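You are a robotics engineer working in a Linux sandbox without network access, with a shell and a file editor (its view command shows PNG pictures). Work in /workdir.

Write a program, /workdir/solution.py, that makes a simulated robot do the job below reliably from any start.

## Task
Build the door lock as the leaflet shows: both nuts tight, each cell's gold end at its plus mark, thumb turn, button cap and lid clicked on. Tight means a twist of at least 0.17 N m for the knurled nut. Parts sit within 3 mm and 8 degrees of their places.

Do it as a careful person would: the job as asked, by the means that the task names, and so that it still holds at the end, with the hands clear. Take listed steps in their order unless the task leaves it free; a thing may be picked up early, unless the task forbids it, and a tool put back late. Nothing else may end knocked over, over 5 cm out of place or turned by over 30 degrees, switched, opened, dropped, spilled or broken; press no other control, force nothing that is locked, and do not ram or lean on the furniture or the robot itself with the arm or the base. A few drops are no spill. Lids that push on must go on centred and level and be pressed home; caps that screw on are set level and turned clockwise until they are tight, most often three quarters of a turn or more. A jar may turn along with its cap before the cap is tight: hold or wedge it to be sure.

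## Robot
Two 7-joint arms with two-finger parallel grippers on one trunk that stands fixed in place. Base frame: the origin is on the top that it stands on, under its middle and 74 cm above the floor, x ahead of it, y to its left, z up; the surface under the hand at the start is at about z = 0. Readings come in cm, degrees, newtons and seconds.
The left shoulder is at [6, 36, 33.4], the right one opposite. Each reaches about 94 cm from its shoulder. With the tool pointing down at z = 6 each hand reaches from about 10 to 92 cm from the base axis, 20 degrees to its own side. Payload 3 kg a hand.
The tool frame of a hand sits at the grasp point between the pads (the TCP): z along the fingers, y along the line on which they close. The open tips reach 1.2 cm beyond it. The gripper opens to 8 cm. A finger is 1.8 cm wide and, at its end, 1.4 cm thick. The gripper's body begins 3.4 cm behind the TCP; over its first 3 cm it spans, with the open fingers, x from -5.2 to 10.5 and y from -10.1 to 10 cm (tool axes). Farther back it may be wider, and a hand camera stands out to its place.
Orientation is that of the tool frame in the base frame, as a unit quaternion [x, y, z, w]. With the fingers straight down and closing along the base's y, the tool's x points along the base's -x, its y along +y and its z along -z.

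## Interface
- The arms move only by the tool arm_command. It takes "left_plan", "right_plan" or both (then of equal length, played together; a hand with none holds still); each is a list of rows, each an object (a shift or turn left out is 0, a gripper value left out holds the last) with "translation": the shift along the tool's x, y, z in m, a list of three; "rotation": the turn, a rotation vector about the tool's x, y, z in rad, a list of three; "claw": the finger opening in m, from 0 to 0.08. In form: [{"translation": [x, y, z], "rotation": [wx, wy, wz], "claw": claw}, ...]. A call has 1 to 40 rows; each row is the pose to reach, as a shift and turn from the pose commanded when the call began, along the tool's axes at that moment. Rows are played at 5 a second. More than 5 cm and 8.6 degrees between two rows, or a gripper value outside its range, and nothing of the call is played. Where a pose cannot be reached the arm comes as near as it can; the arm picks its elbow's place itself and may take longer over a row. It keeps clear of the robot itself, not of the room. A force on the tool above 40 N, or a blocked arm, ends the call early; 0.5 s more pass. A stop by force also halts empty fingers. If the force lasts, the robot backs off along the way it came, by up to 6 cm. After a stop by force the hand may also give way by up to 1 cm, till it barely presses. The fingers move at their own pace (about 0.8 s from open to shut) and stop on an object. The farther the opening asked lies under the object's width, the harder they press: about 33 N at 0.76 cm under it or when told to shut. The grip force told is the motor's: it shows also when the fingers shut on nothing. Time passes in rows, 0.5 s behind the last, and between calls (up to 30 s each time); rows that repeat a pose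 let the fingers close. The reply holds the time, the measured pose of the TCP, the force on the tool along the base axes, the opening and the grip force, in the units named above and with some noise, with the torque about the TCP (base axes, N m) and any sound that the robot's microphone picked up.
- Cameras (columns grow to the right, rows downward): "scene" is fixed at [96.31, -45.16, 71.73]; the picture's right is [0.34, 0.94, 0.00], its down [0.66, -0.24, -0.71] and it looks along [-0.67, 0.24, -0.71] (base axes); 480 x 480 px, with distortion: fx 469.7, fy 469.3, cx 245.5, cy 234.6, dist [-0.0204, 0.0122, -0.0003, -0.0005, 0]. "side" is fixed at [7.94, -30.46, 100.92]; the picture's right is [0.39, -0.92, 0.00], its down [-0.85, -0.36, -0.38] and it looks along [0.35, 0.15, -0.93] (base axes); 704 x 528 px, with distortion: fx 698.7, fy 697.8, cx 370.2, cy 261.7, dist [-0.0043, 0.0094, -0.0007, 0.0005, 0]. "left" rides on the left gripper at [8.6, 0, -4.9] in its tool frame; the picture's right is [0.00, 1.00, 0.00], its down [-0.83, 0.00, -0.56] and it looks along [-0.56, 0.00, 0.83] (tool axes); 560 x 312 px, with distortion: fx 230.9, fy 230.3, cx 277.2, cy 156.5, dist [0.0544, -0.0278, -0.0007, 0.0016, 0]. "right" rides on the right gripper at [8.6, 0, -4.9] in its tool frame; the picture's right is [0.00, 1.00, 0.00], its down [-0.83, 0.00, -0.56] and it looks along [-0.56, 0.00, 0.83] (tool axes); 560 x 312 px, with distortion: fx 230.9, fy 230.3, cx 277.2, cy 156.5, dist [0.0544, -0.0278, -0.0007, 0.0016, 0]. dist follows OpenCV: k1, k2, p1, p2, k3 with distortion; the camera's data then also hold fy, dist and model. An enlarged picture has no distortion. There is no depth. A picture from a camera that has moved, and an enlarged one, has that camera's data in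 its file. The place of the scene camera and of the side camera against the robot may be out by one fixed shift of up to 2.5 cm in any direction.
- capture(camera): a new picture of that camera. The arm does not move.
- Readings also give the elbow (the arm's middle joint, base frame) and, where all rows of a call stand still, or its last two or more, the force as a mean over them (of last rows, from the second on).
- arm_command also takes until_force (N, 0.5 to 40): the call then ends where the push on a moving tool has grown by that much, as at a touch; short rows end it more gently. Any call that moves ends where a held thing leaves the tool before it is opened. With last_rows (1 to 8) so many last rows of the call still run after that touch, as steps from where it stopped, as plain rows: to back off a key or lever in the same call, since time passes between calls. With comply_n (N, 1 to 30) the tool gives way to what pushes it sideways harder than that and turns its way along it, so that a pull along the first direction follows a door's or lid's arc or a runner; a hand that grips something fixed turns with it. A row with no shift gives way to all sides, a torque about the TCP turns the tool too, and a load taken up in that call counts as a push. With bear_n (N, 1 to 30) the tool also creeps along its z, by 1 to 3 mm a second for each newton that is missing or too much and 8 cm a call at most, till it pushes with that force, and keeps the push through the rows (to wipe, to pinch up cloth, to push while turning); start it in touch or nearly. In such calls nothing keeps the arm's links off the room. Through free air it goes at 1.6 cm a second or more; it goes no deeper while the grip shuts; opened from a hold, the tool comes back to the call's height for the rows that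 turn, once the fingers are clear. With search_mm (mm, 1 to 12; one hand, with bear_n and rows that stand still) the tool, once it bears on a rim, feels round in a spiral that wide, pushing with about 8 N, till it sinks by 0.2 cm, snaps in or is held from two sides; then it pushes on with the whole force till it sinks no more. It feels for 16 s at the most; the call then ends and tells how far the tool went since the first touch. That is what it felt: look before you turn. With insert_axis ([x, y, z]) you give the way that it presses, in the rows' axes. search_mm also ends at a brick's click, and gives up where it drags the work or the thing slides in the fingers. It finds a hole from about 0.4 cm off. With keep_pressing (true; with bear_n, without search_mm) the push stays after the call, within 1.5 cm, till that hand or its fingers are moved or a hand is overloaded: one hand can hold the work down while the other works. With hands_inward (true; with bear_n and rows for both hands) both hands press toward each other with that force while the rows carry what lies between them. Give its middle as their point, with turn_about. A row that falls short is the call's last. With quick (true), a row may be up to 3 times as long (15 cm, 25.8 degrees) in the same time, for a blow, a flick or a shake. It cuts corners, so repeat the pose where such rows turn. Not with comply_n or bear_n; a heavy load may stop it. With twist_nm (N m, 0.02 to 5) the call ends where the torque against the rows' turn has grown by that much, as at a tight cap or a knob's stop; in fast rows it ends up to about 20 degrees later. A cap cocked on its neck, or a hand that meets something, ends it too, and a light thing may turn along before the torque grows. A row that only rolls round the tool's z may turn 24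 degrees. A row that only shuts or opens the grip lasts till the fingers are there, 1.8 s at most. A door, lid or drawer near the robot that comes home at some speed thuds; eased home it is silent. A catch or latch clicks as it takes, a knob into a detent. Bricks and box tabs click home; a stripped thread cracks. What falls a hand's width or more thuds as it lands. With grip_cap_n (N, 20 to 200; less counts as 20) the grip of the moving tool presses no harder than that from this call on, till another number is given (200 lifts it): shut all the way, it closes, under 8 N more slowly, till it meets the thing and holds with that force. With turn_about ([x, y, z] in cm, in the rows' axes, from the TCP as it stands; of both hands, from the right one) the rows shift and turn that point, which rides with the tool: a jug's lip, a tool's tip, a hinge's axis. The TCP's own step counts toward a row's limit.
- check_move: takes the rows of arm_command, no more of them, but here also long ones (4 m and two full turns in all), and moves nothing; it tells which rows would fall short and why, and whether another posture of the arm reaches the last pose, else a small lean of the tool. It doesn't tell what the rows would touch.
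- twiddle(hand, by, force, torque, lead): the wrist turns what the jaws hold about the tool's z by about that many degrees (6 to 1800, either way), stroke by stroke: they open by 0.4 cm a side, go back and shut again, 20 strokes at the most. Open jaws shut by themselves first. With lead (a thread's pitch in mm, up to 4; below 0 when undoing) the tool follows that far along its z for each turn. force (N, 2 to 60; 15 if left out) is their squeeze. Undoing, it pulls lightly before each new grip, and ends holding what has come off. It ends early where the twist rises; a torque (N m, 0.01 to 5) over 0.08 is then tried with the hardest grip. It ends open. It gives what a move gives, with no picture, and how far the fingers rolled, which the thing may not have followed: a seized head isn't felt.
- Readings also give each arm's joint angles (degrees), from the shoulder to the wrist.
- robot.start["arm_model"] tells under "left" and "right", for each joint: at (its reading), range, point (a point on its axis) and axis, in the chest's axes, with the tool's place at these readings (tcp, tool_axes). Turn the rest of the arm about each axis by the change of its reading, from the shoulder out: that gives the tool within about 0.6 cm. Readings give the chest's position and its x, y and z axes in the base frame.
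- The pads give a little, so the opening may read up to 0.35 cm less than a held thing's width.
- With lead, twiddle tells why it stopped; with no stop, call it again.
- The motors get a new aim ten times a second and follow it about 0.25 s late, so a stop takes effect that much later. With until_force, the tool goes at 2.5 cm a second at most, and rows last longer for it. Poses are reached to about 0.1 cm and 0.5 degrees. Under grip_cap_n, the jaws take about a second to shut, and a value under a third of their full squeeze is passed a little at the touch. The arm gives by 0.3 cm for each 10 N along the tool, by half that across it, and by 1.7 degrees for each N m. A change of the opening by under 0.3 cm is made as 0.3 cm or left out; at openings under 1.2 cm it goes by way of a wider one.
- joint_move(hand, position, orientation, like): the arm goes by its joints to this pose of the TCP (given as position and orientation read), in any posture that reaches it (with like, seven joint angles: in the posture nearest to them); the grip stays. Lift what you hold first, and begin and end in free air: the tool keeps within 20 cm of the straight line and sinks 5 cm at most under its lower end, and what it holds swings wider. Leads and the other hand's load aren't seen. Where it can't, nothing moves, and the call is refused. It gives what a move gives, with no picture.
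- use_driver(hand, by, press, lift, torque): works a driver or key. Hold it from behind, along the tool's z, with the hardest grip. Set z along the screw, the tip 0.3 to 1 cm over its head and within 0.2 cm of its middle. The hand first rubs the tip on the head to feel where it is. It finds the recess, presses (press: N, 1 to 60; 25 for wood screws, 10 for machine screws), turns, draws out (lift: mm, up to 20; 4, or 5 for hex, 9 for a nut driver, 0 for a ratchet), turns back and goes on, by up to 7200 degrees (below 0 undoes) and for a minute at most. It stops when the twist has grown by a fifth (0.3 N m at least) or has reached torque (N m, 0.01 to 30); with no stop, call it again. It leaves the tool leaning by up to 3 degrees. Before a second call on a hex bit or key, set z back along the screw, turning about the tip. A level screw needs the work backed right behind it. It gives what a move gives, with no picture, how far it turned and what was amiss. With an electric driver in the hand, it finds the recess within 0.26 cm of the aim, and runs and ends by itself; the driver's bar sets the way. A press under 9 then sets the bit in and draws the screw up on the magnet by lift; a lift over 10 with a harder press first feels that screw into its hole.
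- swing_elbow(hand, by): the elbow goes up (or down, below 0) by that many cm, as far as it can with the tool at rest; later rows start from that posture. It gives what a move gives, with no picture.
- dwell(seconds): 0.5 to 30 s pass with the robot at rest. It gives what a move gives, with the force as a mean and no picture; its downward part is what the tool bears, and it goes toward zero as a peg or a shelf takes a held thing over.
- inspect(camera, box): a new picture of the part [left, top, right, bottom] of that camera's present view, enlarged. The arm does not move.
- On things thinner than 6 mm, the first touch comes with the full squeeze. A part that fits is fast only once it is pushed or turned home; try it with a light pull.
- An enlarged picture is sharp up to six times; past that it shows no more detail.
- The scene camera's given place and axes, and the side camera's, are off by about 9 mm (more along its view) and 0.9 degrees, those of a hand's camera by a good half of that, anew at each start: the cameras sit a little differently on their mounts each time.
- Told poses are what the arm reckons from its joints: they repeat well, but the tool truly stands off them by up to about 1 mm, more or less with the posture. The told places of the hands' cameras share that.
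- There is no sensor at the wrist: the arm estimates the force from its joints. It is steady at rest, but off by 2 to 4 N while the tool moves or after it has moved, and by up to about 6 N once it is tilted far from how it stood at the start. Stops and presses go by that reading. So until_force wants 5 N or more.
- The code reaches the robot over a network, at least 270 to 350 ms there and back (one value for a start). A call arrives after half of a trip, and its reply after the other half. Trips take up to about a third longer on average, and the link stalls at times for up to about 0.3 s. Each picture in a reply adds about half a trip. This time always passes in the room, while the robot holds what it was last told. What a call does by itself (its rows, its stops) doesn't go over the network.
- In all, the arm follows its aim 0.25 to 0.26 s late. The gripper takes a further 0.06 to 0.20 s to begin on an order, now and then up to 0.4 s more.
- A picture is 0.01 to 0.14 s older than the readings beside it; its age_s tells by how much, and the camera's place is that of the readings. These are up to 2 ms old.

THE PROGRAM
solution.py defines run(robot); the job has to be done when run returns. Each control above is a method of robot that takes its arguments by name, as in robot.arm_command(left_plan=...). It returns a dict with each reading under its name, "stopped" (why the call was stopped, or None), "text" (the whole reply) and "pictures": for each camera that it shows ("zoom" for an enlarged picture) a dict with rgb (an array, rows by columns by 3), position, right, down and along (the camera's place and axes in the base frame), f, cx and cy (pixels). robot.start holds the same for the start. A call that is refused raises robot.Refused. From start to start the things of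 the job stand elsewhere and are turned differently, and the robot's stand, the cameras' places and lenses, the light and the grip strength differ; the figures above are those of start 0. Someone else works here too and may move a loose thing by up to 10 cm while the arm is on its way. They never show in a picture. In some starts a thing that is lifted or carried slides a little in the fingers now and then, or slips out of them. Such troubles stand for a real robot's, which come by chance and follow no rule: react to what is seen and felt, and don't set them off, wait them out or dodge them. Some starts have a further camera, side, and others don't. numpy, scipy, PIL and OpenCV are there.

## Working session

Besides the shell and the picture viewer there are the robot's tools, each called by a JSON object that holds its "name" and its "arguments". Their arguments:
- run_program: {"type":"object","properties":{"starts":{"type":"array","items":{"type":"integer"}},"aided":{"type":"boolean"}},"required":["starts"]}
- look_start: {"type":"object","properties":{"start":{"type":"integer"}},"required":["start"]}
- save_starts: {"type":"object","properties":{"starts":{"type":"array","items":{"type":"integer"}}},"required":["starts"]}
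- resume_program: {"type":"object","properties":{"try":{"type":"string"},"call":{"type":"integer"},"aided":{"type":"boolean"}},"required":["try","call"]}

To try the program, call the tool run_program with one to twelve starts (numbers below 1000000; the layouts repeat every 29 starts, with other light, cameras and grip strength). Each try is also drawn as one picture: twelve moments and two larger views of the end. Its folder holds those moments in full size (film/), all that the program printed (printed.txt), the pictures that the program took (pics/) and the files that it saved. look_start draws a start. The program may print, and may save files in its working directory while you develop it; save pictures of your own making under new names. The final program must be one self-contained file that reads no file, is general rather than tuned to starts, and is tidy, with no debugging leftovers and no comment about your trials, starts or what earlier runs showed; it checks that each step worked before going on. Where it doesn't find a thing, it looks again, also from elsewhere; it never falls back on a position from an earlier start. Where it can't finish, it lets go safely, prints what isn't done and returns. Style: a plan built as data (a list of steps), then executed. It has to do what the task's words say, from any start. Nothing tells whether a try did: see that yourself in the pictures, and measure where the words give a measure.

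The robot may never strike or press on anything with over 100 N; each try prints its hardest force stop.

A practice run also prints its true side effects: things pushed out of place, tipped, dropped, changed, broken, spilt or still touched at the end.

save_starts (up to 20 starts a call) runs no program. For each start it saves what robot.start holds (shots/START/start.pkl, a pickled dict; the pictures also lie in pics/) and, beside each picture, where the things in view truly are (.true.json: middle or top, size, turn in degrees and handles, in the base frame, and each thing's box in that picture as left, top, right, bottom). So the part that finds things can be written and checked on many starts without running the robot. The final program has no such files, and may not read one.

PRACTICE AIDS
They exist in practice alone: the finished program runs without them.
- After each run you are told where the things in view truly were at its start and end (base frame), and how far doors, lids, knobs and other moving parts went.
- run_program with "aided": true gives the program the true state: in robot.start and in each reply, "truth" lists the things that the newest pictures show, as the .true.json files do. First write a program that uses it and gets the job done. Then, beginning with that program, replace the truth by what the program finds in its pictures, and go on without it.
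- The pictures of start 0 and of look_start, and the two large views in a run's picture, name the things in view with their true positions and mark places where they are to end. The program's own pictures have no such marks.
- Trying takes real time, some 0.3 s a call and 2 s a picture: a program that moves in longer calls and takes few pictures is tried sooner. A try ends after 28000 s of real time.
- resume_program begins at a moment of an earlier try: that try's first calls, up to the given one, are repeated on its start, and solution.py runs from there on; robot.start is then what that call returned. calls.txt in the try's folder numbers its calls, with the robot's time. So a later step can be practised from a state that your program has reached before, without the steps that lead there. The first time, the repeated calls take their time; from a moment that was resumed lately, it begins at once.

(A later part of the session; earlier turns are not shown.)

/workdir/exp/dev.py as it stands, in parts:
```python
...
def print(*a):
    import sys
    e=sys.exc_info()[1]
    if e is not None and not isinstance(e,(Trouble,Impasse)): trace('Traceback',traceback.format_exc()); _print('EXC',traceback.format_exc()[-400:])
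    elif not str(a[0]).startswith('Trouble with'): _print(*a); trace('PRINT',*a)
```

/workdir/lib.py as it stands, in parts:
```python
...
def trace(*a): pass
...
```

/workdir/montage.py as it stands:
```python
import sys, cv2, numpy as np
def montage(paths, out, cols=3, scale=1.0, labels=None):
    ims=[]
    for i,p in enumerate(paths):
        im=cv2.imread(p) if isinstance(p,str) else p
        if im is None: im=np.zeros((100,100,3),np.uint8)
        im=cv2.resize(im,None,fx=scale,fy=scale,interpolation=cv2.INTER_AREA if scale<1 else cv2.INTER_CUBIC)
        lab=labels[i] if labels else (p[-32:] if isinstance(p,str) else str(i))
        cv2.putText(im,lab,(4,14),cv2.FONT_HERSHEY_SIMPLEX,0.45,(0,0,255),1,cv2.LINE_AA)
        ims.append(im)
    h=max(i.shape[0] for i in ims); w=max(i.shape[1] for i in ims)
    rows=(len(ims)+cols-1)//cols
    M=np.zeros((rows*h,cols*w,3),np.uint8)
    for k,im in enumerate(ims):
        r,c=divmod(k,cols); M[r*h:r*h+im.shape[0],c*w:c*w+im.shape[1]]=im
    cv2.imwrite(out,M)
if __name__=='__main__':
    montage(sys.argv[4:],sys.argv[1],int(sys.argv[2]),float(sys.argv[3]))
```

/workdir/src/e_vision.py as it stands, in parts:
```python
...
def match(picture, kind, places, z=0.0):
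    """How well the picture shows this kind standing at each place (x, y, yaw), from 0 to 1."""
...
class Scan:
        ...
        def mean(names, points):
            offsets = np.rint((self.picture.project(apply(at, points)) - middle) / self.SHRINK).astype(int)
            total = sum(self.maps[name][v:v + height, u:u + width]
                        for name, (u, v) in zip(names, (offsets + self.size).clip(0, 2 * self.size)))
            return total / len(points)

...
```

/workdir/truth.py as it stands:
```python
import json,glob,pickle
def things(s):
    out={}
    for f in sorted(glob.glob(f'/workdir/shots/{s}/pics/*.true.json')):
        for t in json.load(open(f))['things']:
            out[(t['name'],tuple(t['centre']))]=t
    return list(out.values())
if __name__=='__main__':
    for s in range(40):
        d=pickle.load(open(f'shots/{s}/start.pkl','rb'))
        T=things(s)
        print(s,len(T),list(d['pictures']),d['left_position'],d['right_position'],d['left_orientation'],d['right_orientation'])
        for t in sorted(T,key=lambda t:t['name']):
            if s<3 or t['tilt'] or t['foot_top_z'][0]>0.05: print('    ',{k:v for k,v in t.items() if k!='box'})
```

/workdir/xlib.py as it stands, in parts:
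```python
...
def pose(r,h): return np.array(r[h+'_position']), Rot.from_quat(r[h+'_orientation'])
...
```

View /workdir/view/a.png

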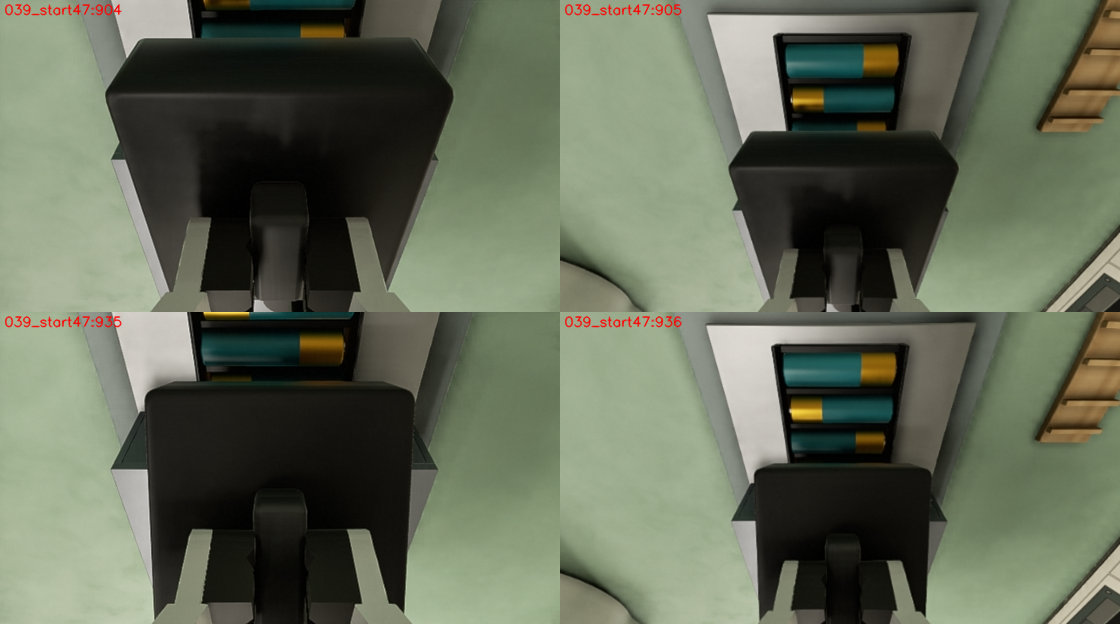

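```bash
cd /workdir; cat > t_err.py <<'E'
from lib import *
import re,collections
rows=collections.defaultdict(list)
V=r'\[([^\]]*)\]'
f=lambda s:np.array(s.split(),float)
for d in sorted(sum((glob.glob(f'runs/{r}_*') for r in sys.argv[1:]),[])):
    yaw=None; cur=None
    for l in open(d+'/trace.txt'):
        m=re.match(r'\d+: calibrated \w+ '+V+' '+V+r' (\S+)',l)
        if m: yaw=float(m[3])
        m=re.match(r'(\d+): == (.*) direct (\w+)',l)
        if m: cur=dict(name=m[2],hand=m[3],call=m[1])
        m=re.match(r'\d+: host '+V+r' (\S+)',l)
        if m and cur: cur['host']=f(m[1]); cur['e']=float(m[2])
        m=re.match(r'\d+: in hand '+V+r' (\S+)',l)
        if m and cur: cur['ih']=f(m[1])
        m=re.match(r'\d+: down (\w+) '+V+' '+V+r' TRUE '+V,l)
        if m and cur and 'host' in cur:
            R=pose(yaw=yaw)[:3,:3]; off=R.T@f(m[2]); t=R.T@f(m[4])
            rows[cur['name']].append((d[5:],cur['call'],cur['hand'][0],cur['host'][:3],cur['e'],cur['ih'][:3],off,-t-off)); cur=None
for n,r in rows.items():
    H=np.array([x[3] for x in r]); O=np.array([x[6] for x in r])
    print(n,len(r),'host mean',H.mean(0).round(2),'sd',H.std(0).round(2),'edges %.2f'%np.mean([x[4] for x in r]),'off z',np.percentile(O[:,2],[0,25,50,75,100]).round(2))
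    for x in r:
        if n in('nut',) and (x[6][2]>.1 or abs(x[3][2])>.12) or n=='cell' and x[6][2]>.15: print('    ',*x[:3],x[3],x[4],x[5],x[6].round(2),x[7].round(2))
E
python t_err.py 039 033; tr() { awk -F: -v a=$2 -v b=$3 '$1>=a && $1<=b' runs/039_start$1/trace.txt | cut -c1-${4:-160}; }; tr 48 716 724; tr 49 659 667
```

```text
cell 92 host mean [ 0.01  0.02 -0.07] sd [0.1  0.06 0.03] edges 0.69 off z [-0.03  0.17  0.21  0.26  0.36]
     033_start10 83 l [-0.07  0.05 -0.05] 0.56 [ 0.01  0.01 -0.03] [ 0.02 -0.    0.26] [ 0.25 -0.07 -0.05]
     033_start10 233 l [-0.09  0.05 -0.04] 0.78 [-0.02  0.03  0.  ] [ 0.03 -0.    0.19] [ 0.26 -0.06  0.  ]
     033_start11 91 l [ 0.01  0.04 -0.06] 0.62 [ 0.01 -0.    0.03] [-0.03  0.01  0.21] [ 0.19 -0.08  0.  ]
     033_start11 188 l [-0.    0.04 -0.05] 0.75 [0.   0.02 0.04] [ 0.03 -0.01  0.19] [ 0.13 -0.05  0.01]
     033_start13 126 l [-0.    0.11 -0.06] 0.59 [ 0.02 -0.03 -0.  ] [-0.03 -0.04  0.28] [ 0.18 -0.04  0.03]
     033_start13 159 l [ 0.15  0.13 -0.08] 0.72 [-0.03 -0.02  0.01] [ 0.01 -0.02  0.27] [-0.12 -0.09  0.06]
     033_start13 362 l [-0.04  0.09 -0.03] 0.72 [-0.01  0.    0.04] [ 0.02 -0.01  0.19] [ 0.14 -0.07 -0.01]
     033_start15 152 l [ 0.1  -0.   -0.08] 0.79 [-0.02  0.01  0.02] [-0.03  0.03  0.27] [-0.08  0.08  0.06]
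     033_start15 201 l [ 0.02 -0.   -0.08] 0.64 [0.05 0.03 0.01] [-0.05  0.02  0.26] [0.13 0.01 0.07]
     033_start15 254 l [ 0.08 -0.   -0.09] 0.72 [-0.1   0.    0.06] [ 0.01 -0.01  0.22] [-0.01 -0.03  0.12]
     033_start15 324 l [ 0.09 -0.04 -0.06] 0.72 [ 0.05 -0.01 -0.04] [0.03 0.01 0.32] [-0.16 -0.01 -0.01]
     033_start16 58 l [-0.04 -0.05 -0.08] 0.79 [-0.08  0.    0.09] [0.02 0.05 0.16] [-0.08  0.04  0.07]
     033_start16 102 l [-0.09 -0.02 -0.07] 0.57 [0.01 0.01 0.05] [ 0.02 -0.05  0.17] [ 0.14 -0.03  0.05]
     033_start16 147 l [-0.18 -0.04 -0.06] 0.62 [ 0.04 -0.03  0.01] [-0.04 -0.01  0.22] [0.19 0.08 0.09]
     033_start16 191 l [-0.22 -0.03 -0.03] 0.8 [-0.01  0.   -0.  ] [ 0.03 -0.    0.23] [ 0.13 -0.02  0.05]
     033_start18 67 l [-0.1   0.01 -0.05] 0.54 [-0.   -0.    0.01] [ 0.02 -0.04  0.24] [ 0.08 -0.06  0.06]
     033_start18 129 r [-0.   -0.12 -0.01] 0.81 [ 0.1   0.01 -0.02] [-0.06 -0.02  0.23] [-0.14  0.01  0.03]
     033_start18 183 r [ 0.   -0.1  -0.08] 0.8 [-0.11 -0.01  0.12] [-0.   -0.03  0.17] [-0.03  0.    0.06]
     033_start20 252 l [-0.13 -0.02 -0.08] 0.59 [-0.03  0.01  0.03] [ 0.   -0.06  0.18] [ 0.21 -0.04  0.04]
     033_start20 302 l [ 0.19 -0.01 -0.08] 0.67 [-0.09 -0.01  0.05] [-0.02 -0.01  0.18] [-0.18  0.03  0.05]
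     033_start20 354 l [-0.11  0.01 -0.08] 0.74 [ 0.01  0.   -0.02] [ 0.05 -0.04  0.21] [ 0.16 -0.03  0.12]
     033_start22 264 l [-0.01  0.04 -0.02] 0.52 [ 0.09 -0.04 -0.08] [-0.03 -0.01  0.33] [0.1  0.07 0.04]
     033_start22 319 l [-0.03  0.07 -0.05] 0.74 [ 0.02 -0.    0.03] [ 0.03 -0.    0.24] [-0.04  0.02  0.06]
     033_start22 347 l [-0.11  0.   -0.03] 0.57 [ 0.06 -0.04 -0.04] [0.06 0.06 0.29] [ 0.12  0.11 -0.01]
     033_start22 530 l [ 0.01  0.01 -0.06] 0.72 [ 0.08 -0.    0.02] [-0.01  0.04  0.26] [0.06 0.01 0.05]
     033_start27 99 l [ 0.02  0.02 -0.06] 0.83 [-0.1  -0.01  0.08] [-0.01 -0.05  0.25] [-0.04 -0.05  0.06]
     033_start27 133 l [ 0.02  0.06 -0.04] 0.61 [ 0.    0.02 -0.02] [-0.04  0.01  0.33] [ 0.03 -0.01 -0.04]
     033_start27 162 l [ 0.04  0.04 -0.03] 0.68 [-0.1  -0.    0.12] [0.04 0.01 0.18] [ 0.04 -0.06  0.  ]
     033_start27 209 l [ 0.04  0.07 -0.06] 0.69 [ 0.05  0.01 -0.04] [-0.    0.01  0.35] [ 0.06 -0.01  0.06]
     033_start8 140 l [-0.17 -0.06 -0.08] 0.6 [-0.06  0.02  0.06] [0.03 0.01 0.17] [ 0.15 -0.01  0.06]
     033_start8 167 l [-0.03 -0.05 -0.1 ] 0.76 [-0.09  0.    0.08] [-0.    0.03  0.2 ] [-0.    0.03  0.14]
     033_start8 210 r [-0.09 -0.04 -0.11] 0.8 [ 0.01 -0.03  0.02] [-0.07 -0.07  0.31] [-0.11 -0.    0.05]
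     033_start9 121 l [-0.03  0.03 -0.06] 0.6 [-0.03 -0.01  0.01] [-0.01 -0.    0.24] [ 0.25  0.01 -0.03]
     033_start9 150 l [ 0.04  0.01 -0.11] 0.78 [-0.04 -0.    0.05] [-0.01 -0.02  0.25] [-0.11 -0.05  0.11]
     033_start9 194 l [-0.03  0.04 -0.05] 0.67 [ 0.01 -0.01 -0.  ] [ 0.05 -0.02  0.24] [0.19 0.01 0.06]
     033_start9 240 l [-0.04  0.05 -0.08] 0.71 [-0.08  0.02  0.04] [0.04 0.   0.23] [ 0.11 -0.02  0.  ]
     039_start40 89 l [ 0.01 -0.03 -0.02] 0.56 [ 0.12 -0.01 -0.01] [0.05 0.03 0.27] [0.17 0.05 0.  ]
     039_start40 119 l [ 0.11 -0.   -0.09] 0.78 [-0.03 -0.01  0.07] [0.01 0.01 0.24] [-0.09 -0.05  0.1 ]
     039_start40 168 l [-0.12  0.02  0.02] 0.62 [ 0.   -0.    0.07] [0.07 0.02 0.16] [-0.02  0.03 -0.02]
     039_start40 216 l [ 0.12  0.03 -0.04] 0.8 [ 0.08 -0.03 -0.06] [0.03 0.05 0.34] [-0.22 -0.01 -0.05]
     039_start41 93 l [ 0.02  0.11 -0.08] 0.52 [-0.04 -0.02  0.06] [-0.01  0.06  0.18] [ 0.18 -0.02  0.05]
     039_start41 190 l [-0.02  0.07 -0.09] 0.64 [-0.02 -0.    0.06] [ 0.04 -0.05  0.2 ] [ 0.23 -0.04  0.04]
     039_start41 243 l [-0.03  0.1  -0.07] 0.68 [-0.11  0.01  0.05] [ 0.05 -0.04  0.18] [ 0.13 -0.08  0.04]
     039_start42 94 l [-0.06  0.13 -0.07] 0.59 [ 0.08 -0.02 -0.05] [0.   0.   0.29] [ 0.28  0.01 -0.07]
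     039_start42 131 l [ 0.14  0.1  -0.09] 0.7 [-0.06 -0.    0.05] [0.   0.   0.21] [-0.09 -0.04  0.03]
     039_start42 177 l [ 0.14  0.09 -0.09] 0.72 [-0.04  0.01  0.09] [ 0.02 -0.04  0.16] [-0.07  0.    0.08]
     039_start42 230 l [-0.06  0.12 -0.1 ] 0.71 [ 0.05  0.01 -0.01] [0.02 0.01 0.28] [ 0.23 -0.01 -0.03]
     039_start43 76 l [-0.04 -0.04 -0.03] 0.56 [ 0.04 -0.03 -0.01] [-0.03  0.04  0.25] [0.15 0.11 0.03]
     039_start43 109 l [ 0.02 -0.05 -0.09] 0.78 [ 0.02 -0.01 -0.06] [-0.    0.01  0.36] [-0.11  0.08  0.08]
     039_start43 174 l [ 0.02 -0.05 -0.06] 0.72 [ 0.    0.02 -0.  ] [0.02 0.02 0.28] [-0.09  0.05  0.03]
     039_start43 249 l [-0.05 -0.07 -0.05] 0.76 [-0.07 -0.    0.06] [-0.01  0.05  0.19] [0.04 0.05 0.01]
     039_start44 208 l [-0.05  0.09 -0.06] 0.64 [0.03 0.04 0.02] [0.04 0.02 0.2 ] [ 0.18 -0.16  0.01]
     039_start45 87 l [-0.03 -0.04 -0.06] 0.52 [-0.   -0.02 -0.07] [-0.03 -0.    0.33] [ 0.25  0.04 -0.03]
     039_start45 132 l [ 0.12 -0.04 -0.08] 0.78 [-0.01 -0.   -0.03] [-0.01  0.04  0.29] [-0.16 -0.01  0.04]
     039_start45 177 l [-0.02 -0.04 -0.06] 0.61 [-0.05 -0.    0.05] [0.01 0.05 0.2 ] [0.14 0.   0.11]
     039_start45 224 r [ 0.08 -0.03 -0.05] 0.81 [ 0.01 -0.02  0.02] [-0.09 -0.02  0.24] [-0.18 -0.01 -0.04]
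     039_start46 56 l [-0.03  0.04 -0.06] 0.55 [-0.02 -0.04 -0.01] [-0.04 -0.01  0.24] [ 0.16  0.04 -0.03]
     039_start46 84 l [-0.06  0.01 -0.07] 0.64 [0.02 0.   0.04] [ 0.04 -0.04  0.19] [ 0.23 -0.    0.03]
     039_start46 177 l [-0.06  0.   -0.06] 0.75 [ 0.01 -0.01  0.03] [0.01 0.01 0.2 ] [ 0.19 -0.05  0.01]
     039_start47 168 l [-0.2   0.01 -0.07] 0.61 [ 0.07 -0.01 -0.02] [0.03 0.   0.26] [ 0.2   0.04 -0.04]
     039_start47 198 r [-0.08  0.05 -0.07] 0.53 [0.05 0.01 0.01] [-0.04 -0.04  0.2 ] [ 0.12 -0.02  0.12]
     039_start48 167 l [-0.05  0.05 -0.08] 0.54 [ 0.05 -0.03 -0.  ] [-0.03 -0.03  0.24] [ 0.21 -0.06  0.09]
     039_start48 215 l [ 0.12  0.08 -0.12] 0.74 [-0.04 -0.02  0.04] [-0.01 -0.01  0.22] [-0.13 -0.04  0.15]
     039_start48 268 l [-0.06  0.06 -0.07] 0.69 [ 0.04 -0.03  0.01] [0.01 0.01 0.21] [ 0.21 -0.04  0.01]
     039_start48 321 l [ 0.12  0.03 -0.12] 0.69 [ 0.05 -0.04  0.  ] [-0.01  0.01  0.24] [-0.13 -0.09  0.03]
     039_start49 86 l [ 0.14 -0.06 -0.05] 0.78 [-0.    0.02  0.08] [-0.    0.04  0.16] [-0.12  0.09  0.04]
     039_start49 161 l [-0.07 -0.03 -0.07] 0.59 [0.   0.01 0.05] [ 0.06 -0.07  0.2 ] [ 0.14 -0.03  0.02]
     039_start49 209 l [ 0.16 -0.07 -0.07] 0.69 [-0.14 -0.    0.05] [ 0.01 -0.08  0.21] [-0.    0.03  0.11]
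     039_start49 273 l [ 0.16 -0.06 -0.07] 0.7 [ 0.06 -0.01 -0.06] [ 0.06 -0.04  0.32] [-0.23  0.06  0.  ]
     039_start50 66 l [ 0.    0.04 -0.06] 0.61 [-0.08 -0.01  0.08] [0.03 0.   0.17] [0.2  0.   0.04]
     039_start50 98 l [ 0.13  0.01 -0.11] 0.64 [-0.11 -0.01  0.05] [ 0.   -0.03  0.28] [-0.08 -0.04  0.08]
     039_start50 203 l [-0.01  0.03 -0.07] 0.68 [ 0.1  -0.01  0.07] [0.03 0.01 0.21] [ 0.15 -0.02  0.01]
     039_start50 252 l [ 0.15 -0.   -0.08] 0.64 [-0.01 -0.01  0.09] [0.07 0.07 0.17] [-0.02 -0.05  0.06]
     039_start51 135 l [ 0.05  0.09 -0.08] 0.61 [ 0.02 -0.02  0.  ] [ 0.03 -0.03  0.27] [ 0.12 -0.1   0.06]
     039_start51 171 l [ 0.04  0.13 -0.15] 0.83 [-0.04 -0.02  0.12] [-0.02  0.04  0.17] [-0.13 -0.21  0.12]
     039_start51 199 l [ 0.05  0.08 -0.08] 0.66 [-0.03 -0.01  0.06] [0.03 0.03 0.2 ] [ 0.01 -0.06  0.03]
     039_start51 227 l [ 0.03  0.09 -0.15] 0.8 [ 0.03 -0.04  0.03] [0.01 0.04 0.28] [-0.14 -0.18  0.02]
buzzer 22 host mean [ 0.    0.05 -0.07] sd [0.04 0.09 0.03] edges 0.68 off z [-0.05 -0.02  0.    0.32  0.38]
bolt 22 host mean [ 0.02  0.05 -0.11] sd [0.08 0.12 0.1 ] edges 0.65 off z [0.03 0.08 0.64 0.82 1.28]
board 21 host mean [-0.01  0.   -0.07] sd [0.09 0.06 0.03] edges 0.72 off z [-0.08 -0.03 -0.02  0.01  0.04]
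motor 20 host mean [ 0.    0.03 -0.05] sd [0.07 0.05 0.04] edges 0.74 off z [-0.06 -0.    0.36  0.46  0.57]
large gear 20 host mean [ 0.01  0.03 -0.05] sd [0.06 0.07 0.04] edges 0.62 off z [-0.1  -0.05 -0.02  0.    0.32]
small gear 20 host mean [ 0.01 -0.02 -0.07] sd [0.05 0.08 0.03] edges 0.69 off z [-0.06 -0.02  0.    0.01  0.05]
cover 20 host mean [ 0.01  0.   -0.04] sd [0.06 0.06 0.04] edges 0.79 off z [-0.09 -0.06 -0.04 -0.02  0.03]
nut 42 host mean [-0.01  0.   -0.04] sd [0.07 0.07 0.07] edges 0.71 off z [-0.07  0.01  0.22  0.33  0.95]
     033_start11 787 l [-0.02  0.02 -0.05] 0.86 [-0.    0.01  0.01] [0.04 0.03 0.22] [0.15 0.02 0.03]
     033_start15 713 r [-0.02 -0.01 -0.13] 0.59 [ 0.05 -0.01  0.07] [0.01 0.04 0.35] [-0.21 -0.06  0.08]
     033_start16 902 r [ 0.03 -0.02  0.02] 0.67 [-0.01 -0.    0.29] [-0.05  0.01  0.75] [-0.11  0.02  0.03]
     033_start16 961 r [0.1  0.07 0.04] 0.8 [ 0.   -0.01  0.05] [-0.1   0.01  0.95] [-0.13 -0.07  0.11]
     033_start16 1017 r [ 0.19 -0.05 -0.02] 0.64 [ 0.08 -0.01 -0.05] [-0.08  0.02  0.33] [ 0.18  0.03 -0.01]
     033_start18 589 r [-0.07 -0.1  -0.09] 0.58 [ 0.02 -0.01  0.03] [ 0.04 -0.06  0.11] [ 0.06  0.01 -0.02]
     033_start20 590 l [-0.1  -0.13 -0.05] 0.72 [ 0.09 -0.02  0.02] [ 0.02 -0.05  0.29] [ 0.17  0.27 -0.04]
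     033_start22 808 l [-0.01 -0.03 -0.05] 0.68 [ 0.03 -0.02  0.07] [ 0.04 -0.02  0.39] [ 0.04  0.2  -0.04]
     033_start22 957 l [ 0.01  0.02 -0.04] 0.79 [ 0.1  -0.02  0.  ] [0.12 0.04 0.34] [0.05 0.16 0.  ]
     033_start27 618 r [0.06 0.11 0.01] 0.62 [ 0.03  0.   -0.01] [-0.03 -0.    0.29] [-0.13 -0.06  0.  ]
     033_start8 613 l [-0.14 -0.01 -0.07] 0.94 [0.03 0.01 0.06] [0.01 0.07 0.32] [0.18 0.13 0.05]
     039_start40 670 l [-0.    0.01  0.06] 0.81 [ 0.15 -0.   -0.07] [-0.01 -0.03  0.25] [ 0.12  0.07 -0.11]
     039_start41 492 l [-0.01  0.   -0.04] 0.69 [ 0.04  0.   -0.03] [-0.06 -0.08  0.27] [ 0.23  0.2  -0.03]
     039_start41 665 r [-0.08  0.   -0.32] 0.62 [-0.04 -0.01  0.  ] [ 0.1  -0.    0.57] [-0.09 -0.06  0.05]
     039_start41 753 l [-0.03  0.05 -0.09] 0.49 [ 0.02  0.01 -0.03] [-0.03  0.03  0.29] [ 0.2  -0.04  0.  ]
     039_start42 681 r [ 0.04  0.1  -0.02] 0.69 [-0.    0.01  0.05] [0.   0.04 0.27] [-0.21 -0.06  0.05]
     039_start43 780 l [-0.06 -0.1  -0.03] 0.75 [ 0.08 -0.01  0.04] [ 0.01 -0.01  0.22] [0.18 0.12 0.01]
     039_start44 572 l [-0.04 -0.01 -0.04] 0.72 [0.08 0.02 0.01] [ 0.03 -0.    0.35] [ 0.19  0.16 -0.01]
     039_start44 725 r [-0.04  0.03 -0.18] 0.64 [ 0.02 -0.01 -0.03] [ 0.04 -0.01  0.45] [-0.14 -0.16  0.03]
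     039_start44 1016 r [ 0.11  0.02 -0.06] 0.54 [ 0.06 -0.01 -0.01] [-0.01 -0.01  0.34] [-0.02 -0.22  0.02]
     039_start49 686 l [-0.01 -0.03 -0.11] 0.62 [ 0.   -0.    0.01] [0.03 0.   0.42] [0.14 0.04 0.  ]
     039_start50 748 l [-0.03  0.03 -0.03] 0.77 [0.03 0.01 0.02] [-0.03 -0.    0.23] [ 0.15 -0.09  0.  ]
     039_start51 661 l [ 0.03  0.03 -0.09] 0.86 [ 0.02 -0.01  0.05] [-0.04  0.02  0.27] [ 0.01 -0.03  0.12]
button cap 18 host mean [-0.04  0.04 -0.11] sd [0.07 0.06 0.03] edges 0.91 off z [0.15 0.18 0.19 0.22 0.58]
thumb turn 18 host mean [-0.02  0.04 -0.03] sd [0.08 0.07 0.03] edges 0.73 off z [-0.01  0.06  0.38  0.41  0.54]
lid 18 host mean [-0.03  0.04 -0.03] sd [0.1  0.05 0.03] edges 0.71 off z [0.03 0.06 0.1  0.14 1.03]
716: near [-0.07 -0.02 -0.02 0.00 0.00 0.20] 0.99 TRUE [-0.12 0.03 -0.02] -5 tilt 0
718: grip [-0.05 -0.02 -0.05 -0.23 -0.12 -0.14] 1.98 2.40 [27.70]
722: in hand [0.04 -0.00 0.07 -0.01 0.01 -0.07] 0.86 [0.06 -0.01 0.05 -1.45 -0.60 0.00] 0.92 1.98
723: host [-0.28 0.09 -0.60 -0.00 0.01 0.05] 0.73
724:    !! trouble: the hand met something stopped in row 3 (right hand): the force on the tool changed by as much as was asked; the commanded pose now lies on 
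660: grip [0.01 0.03 0.02 -0.16 0.02 0.24] 1.96 2.40 [44.00]
665: in hand [0.04 -0.01 0.23 -0.00 0.02 -0.02] 0.90 [0.07 -0.00 0.21 -0.22 0.56 -0.45] 0.85 1.93
666: host [-0.24 0.12 -0.59 -0.00 0.01 -0.00] 0.72
667:    !! trouble: the hand met something stopped in row 3 (right hand): the force on the tool changed by as much as was asked; the commanded pose now lies on 
```

```bash
cd /workdir; wc -l src/*; ls runs | tail -15; cat build.py; cat ed.py
```

```text
   239 src/a_geom.py
   137 src/b_arm.py
   317 src/c_motion.py
   255 src/d_shapes.py
   425 src/e_vision.py
    95 src/f_bench.py
   346 src/g_carry.py
   272 src/h_look.py
    50 src/i_steps.py
   406 src/j_work.py
  2542 total
038_start49
038_start50
038_start51
039_start40
039_start41
039_start42
039_start43
039_start44
039_start45
039_start46
039_start47
039_start48
039_start49
039_start50
039_start51
"""build.py [extra files...]: solution.py = src/[a-z]_*.py (only those up to letter given by -u) + extra"""
import sys,glob
args=sys.argv[1:]; upto='z'
if args and args[0]=='-u': upto=args[1]; args=args[2:]
files=[f for f in sorted(glob.glob('/workdir/src/?_*.py')) if f.split('/')[-1][0]<=upto]+args
open('/workdir/solution.py','w').write(''.join(open(f).read() for f in files))
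print(files)
def sub(f,a,b,n=1):
    f='/workdir/'+f; s=open(f).read(); assert s.count(a)>=1,(f,a); open(f,'w').write(s.replace(a,b) if n==0 else s.replace(a,b,n))
def span(f,a,b,new):
    f='/workdir/'+f; s=open(f).read(); i=s.index(a); j=s.index(b,i) if b else len(s); open(f,'w').write(s[:i]+new+s[j:])
```

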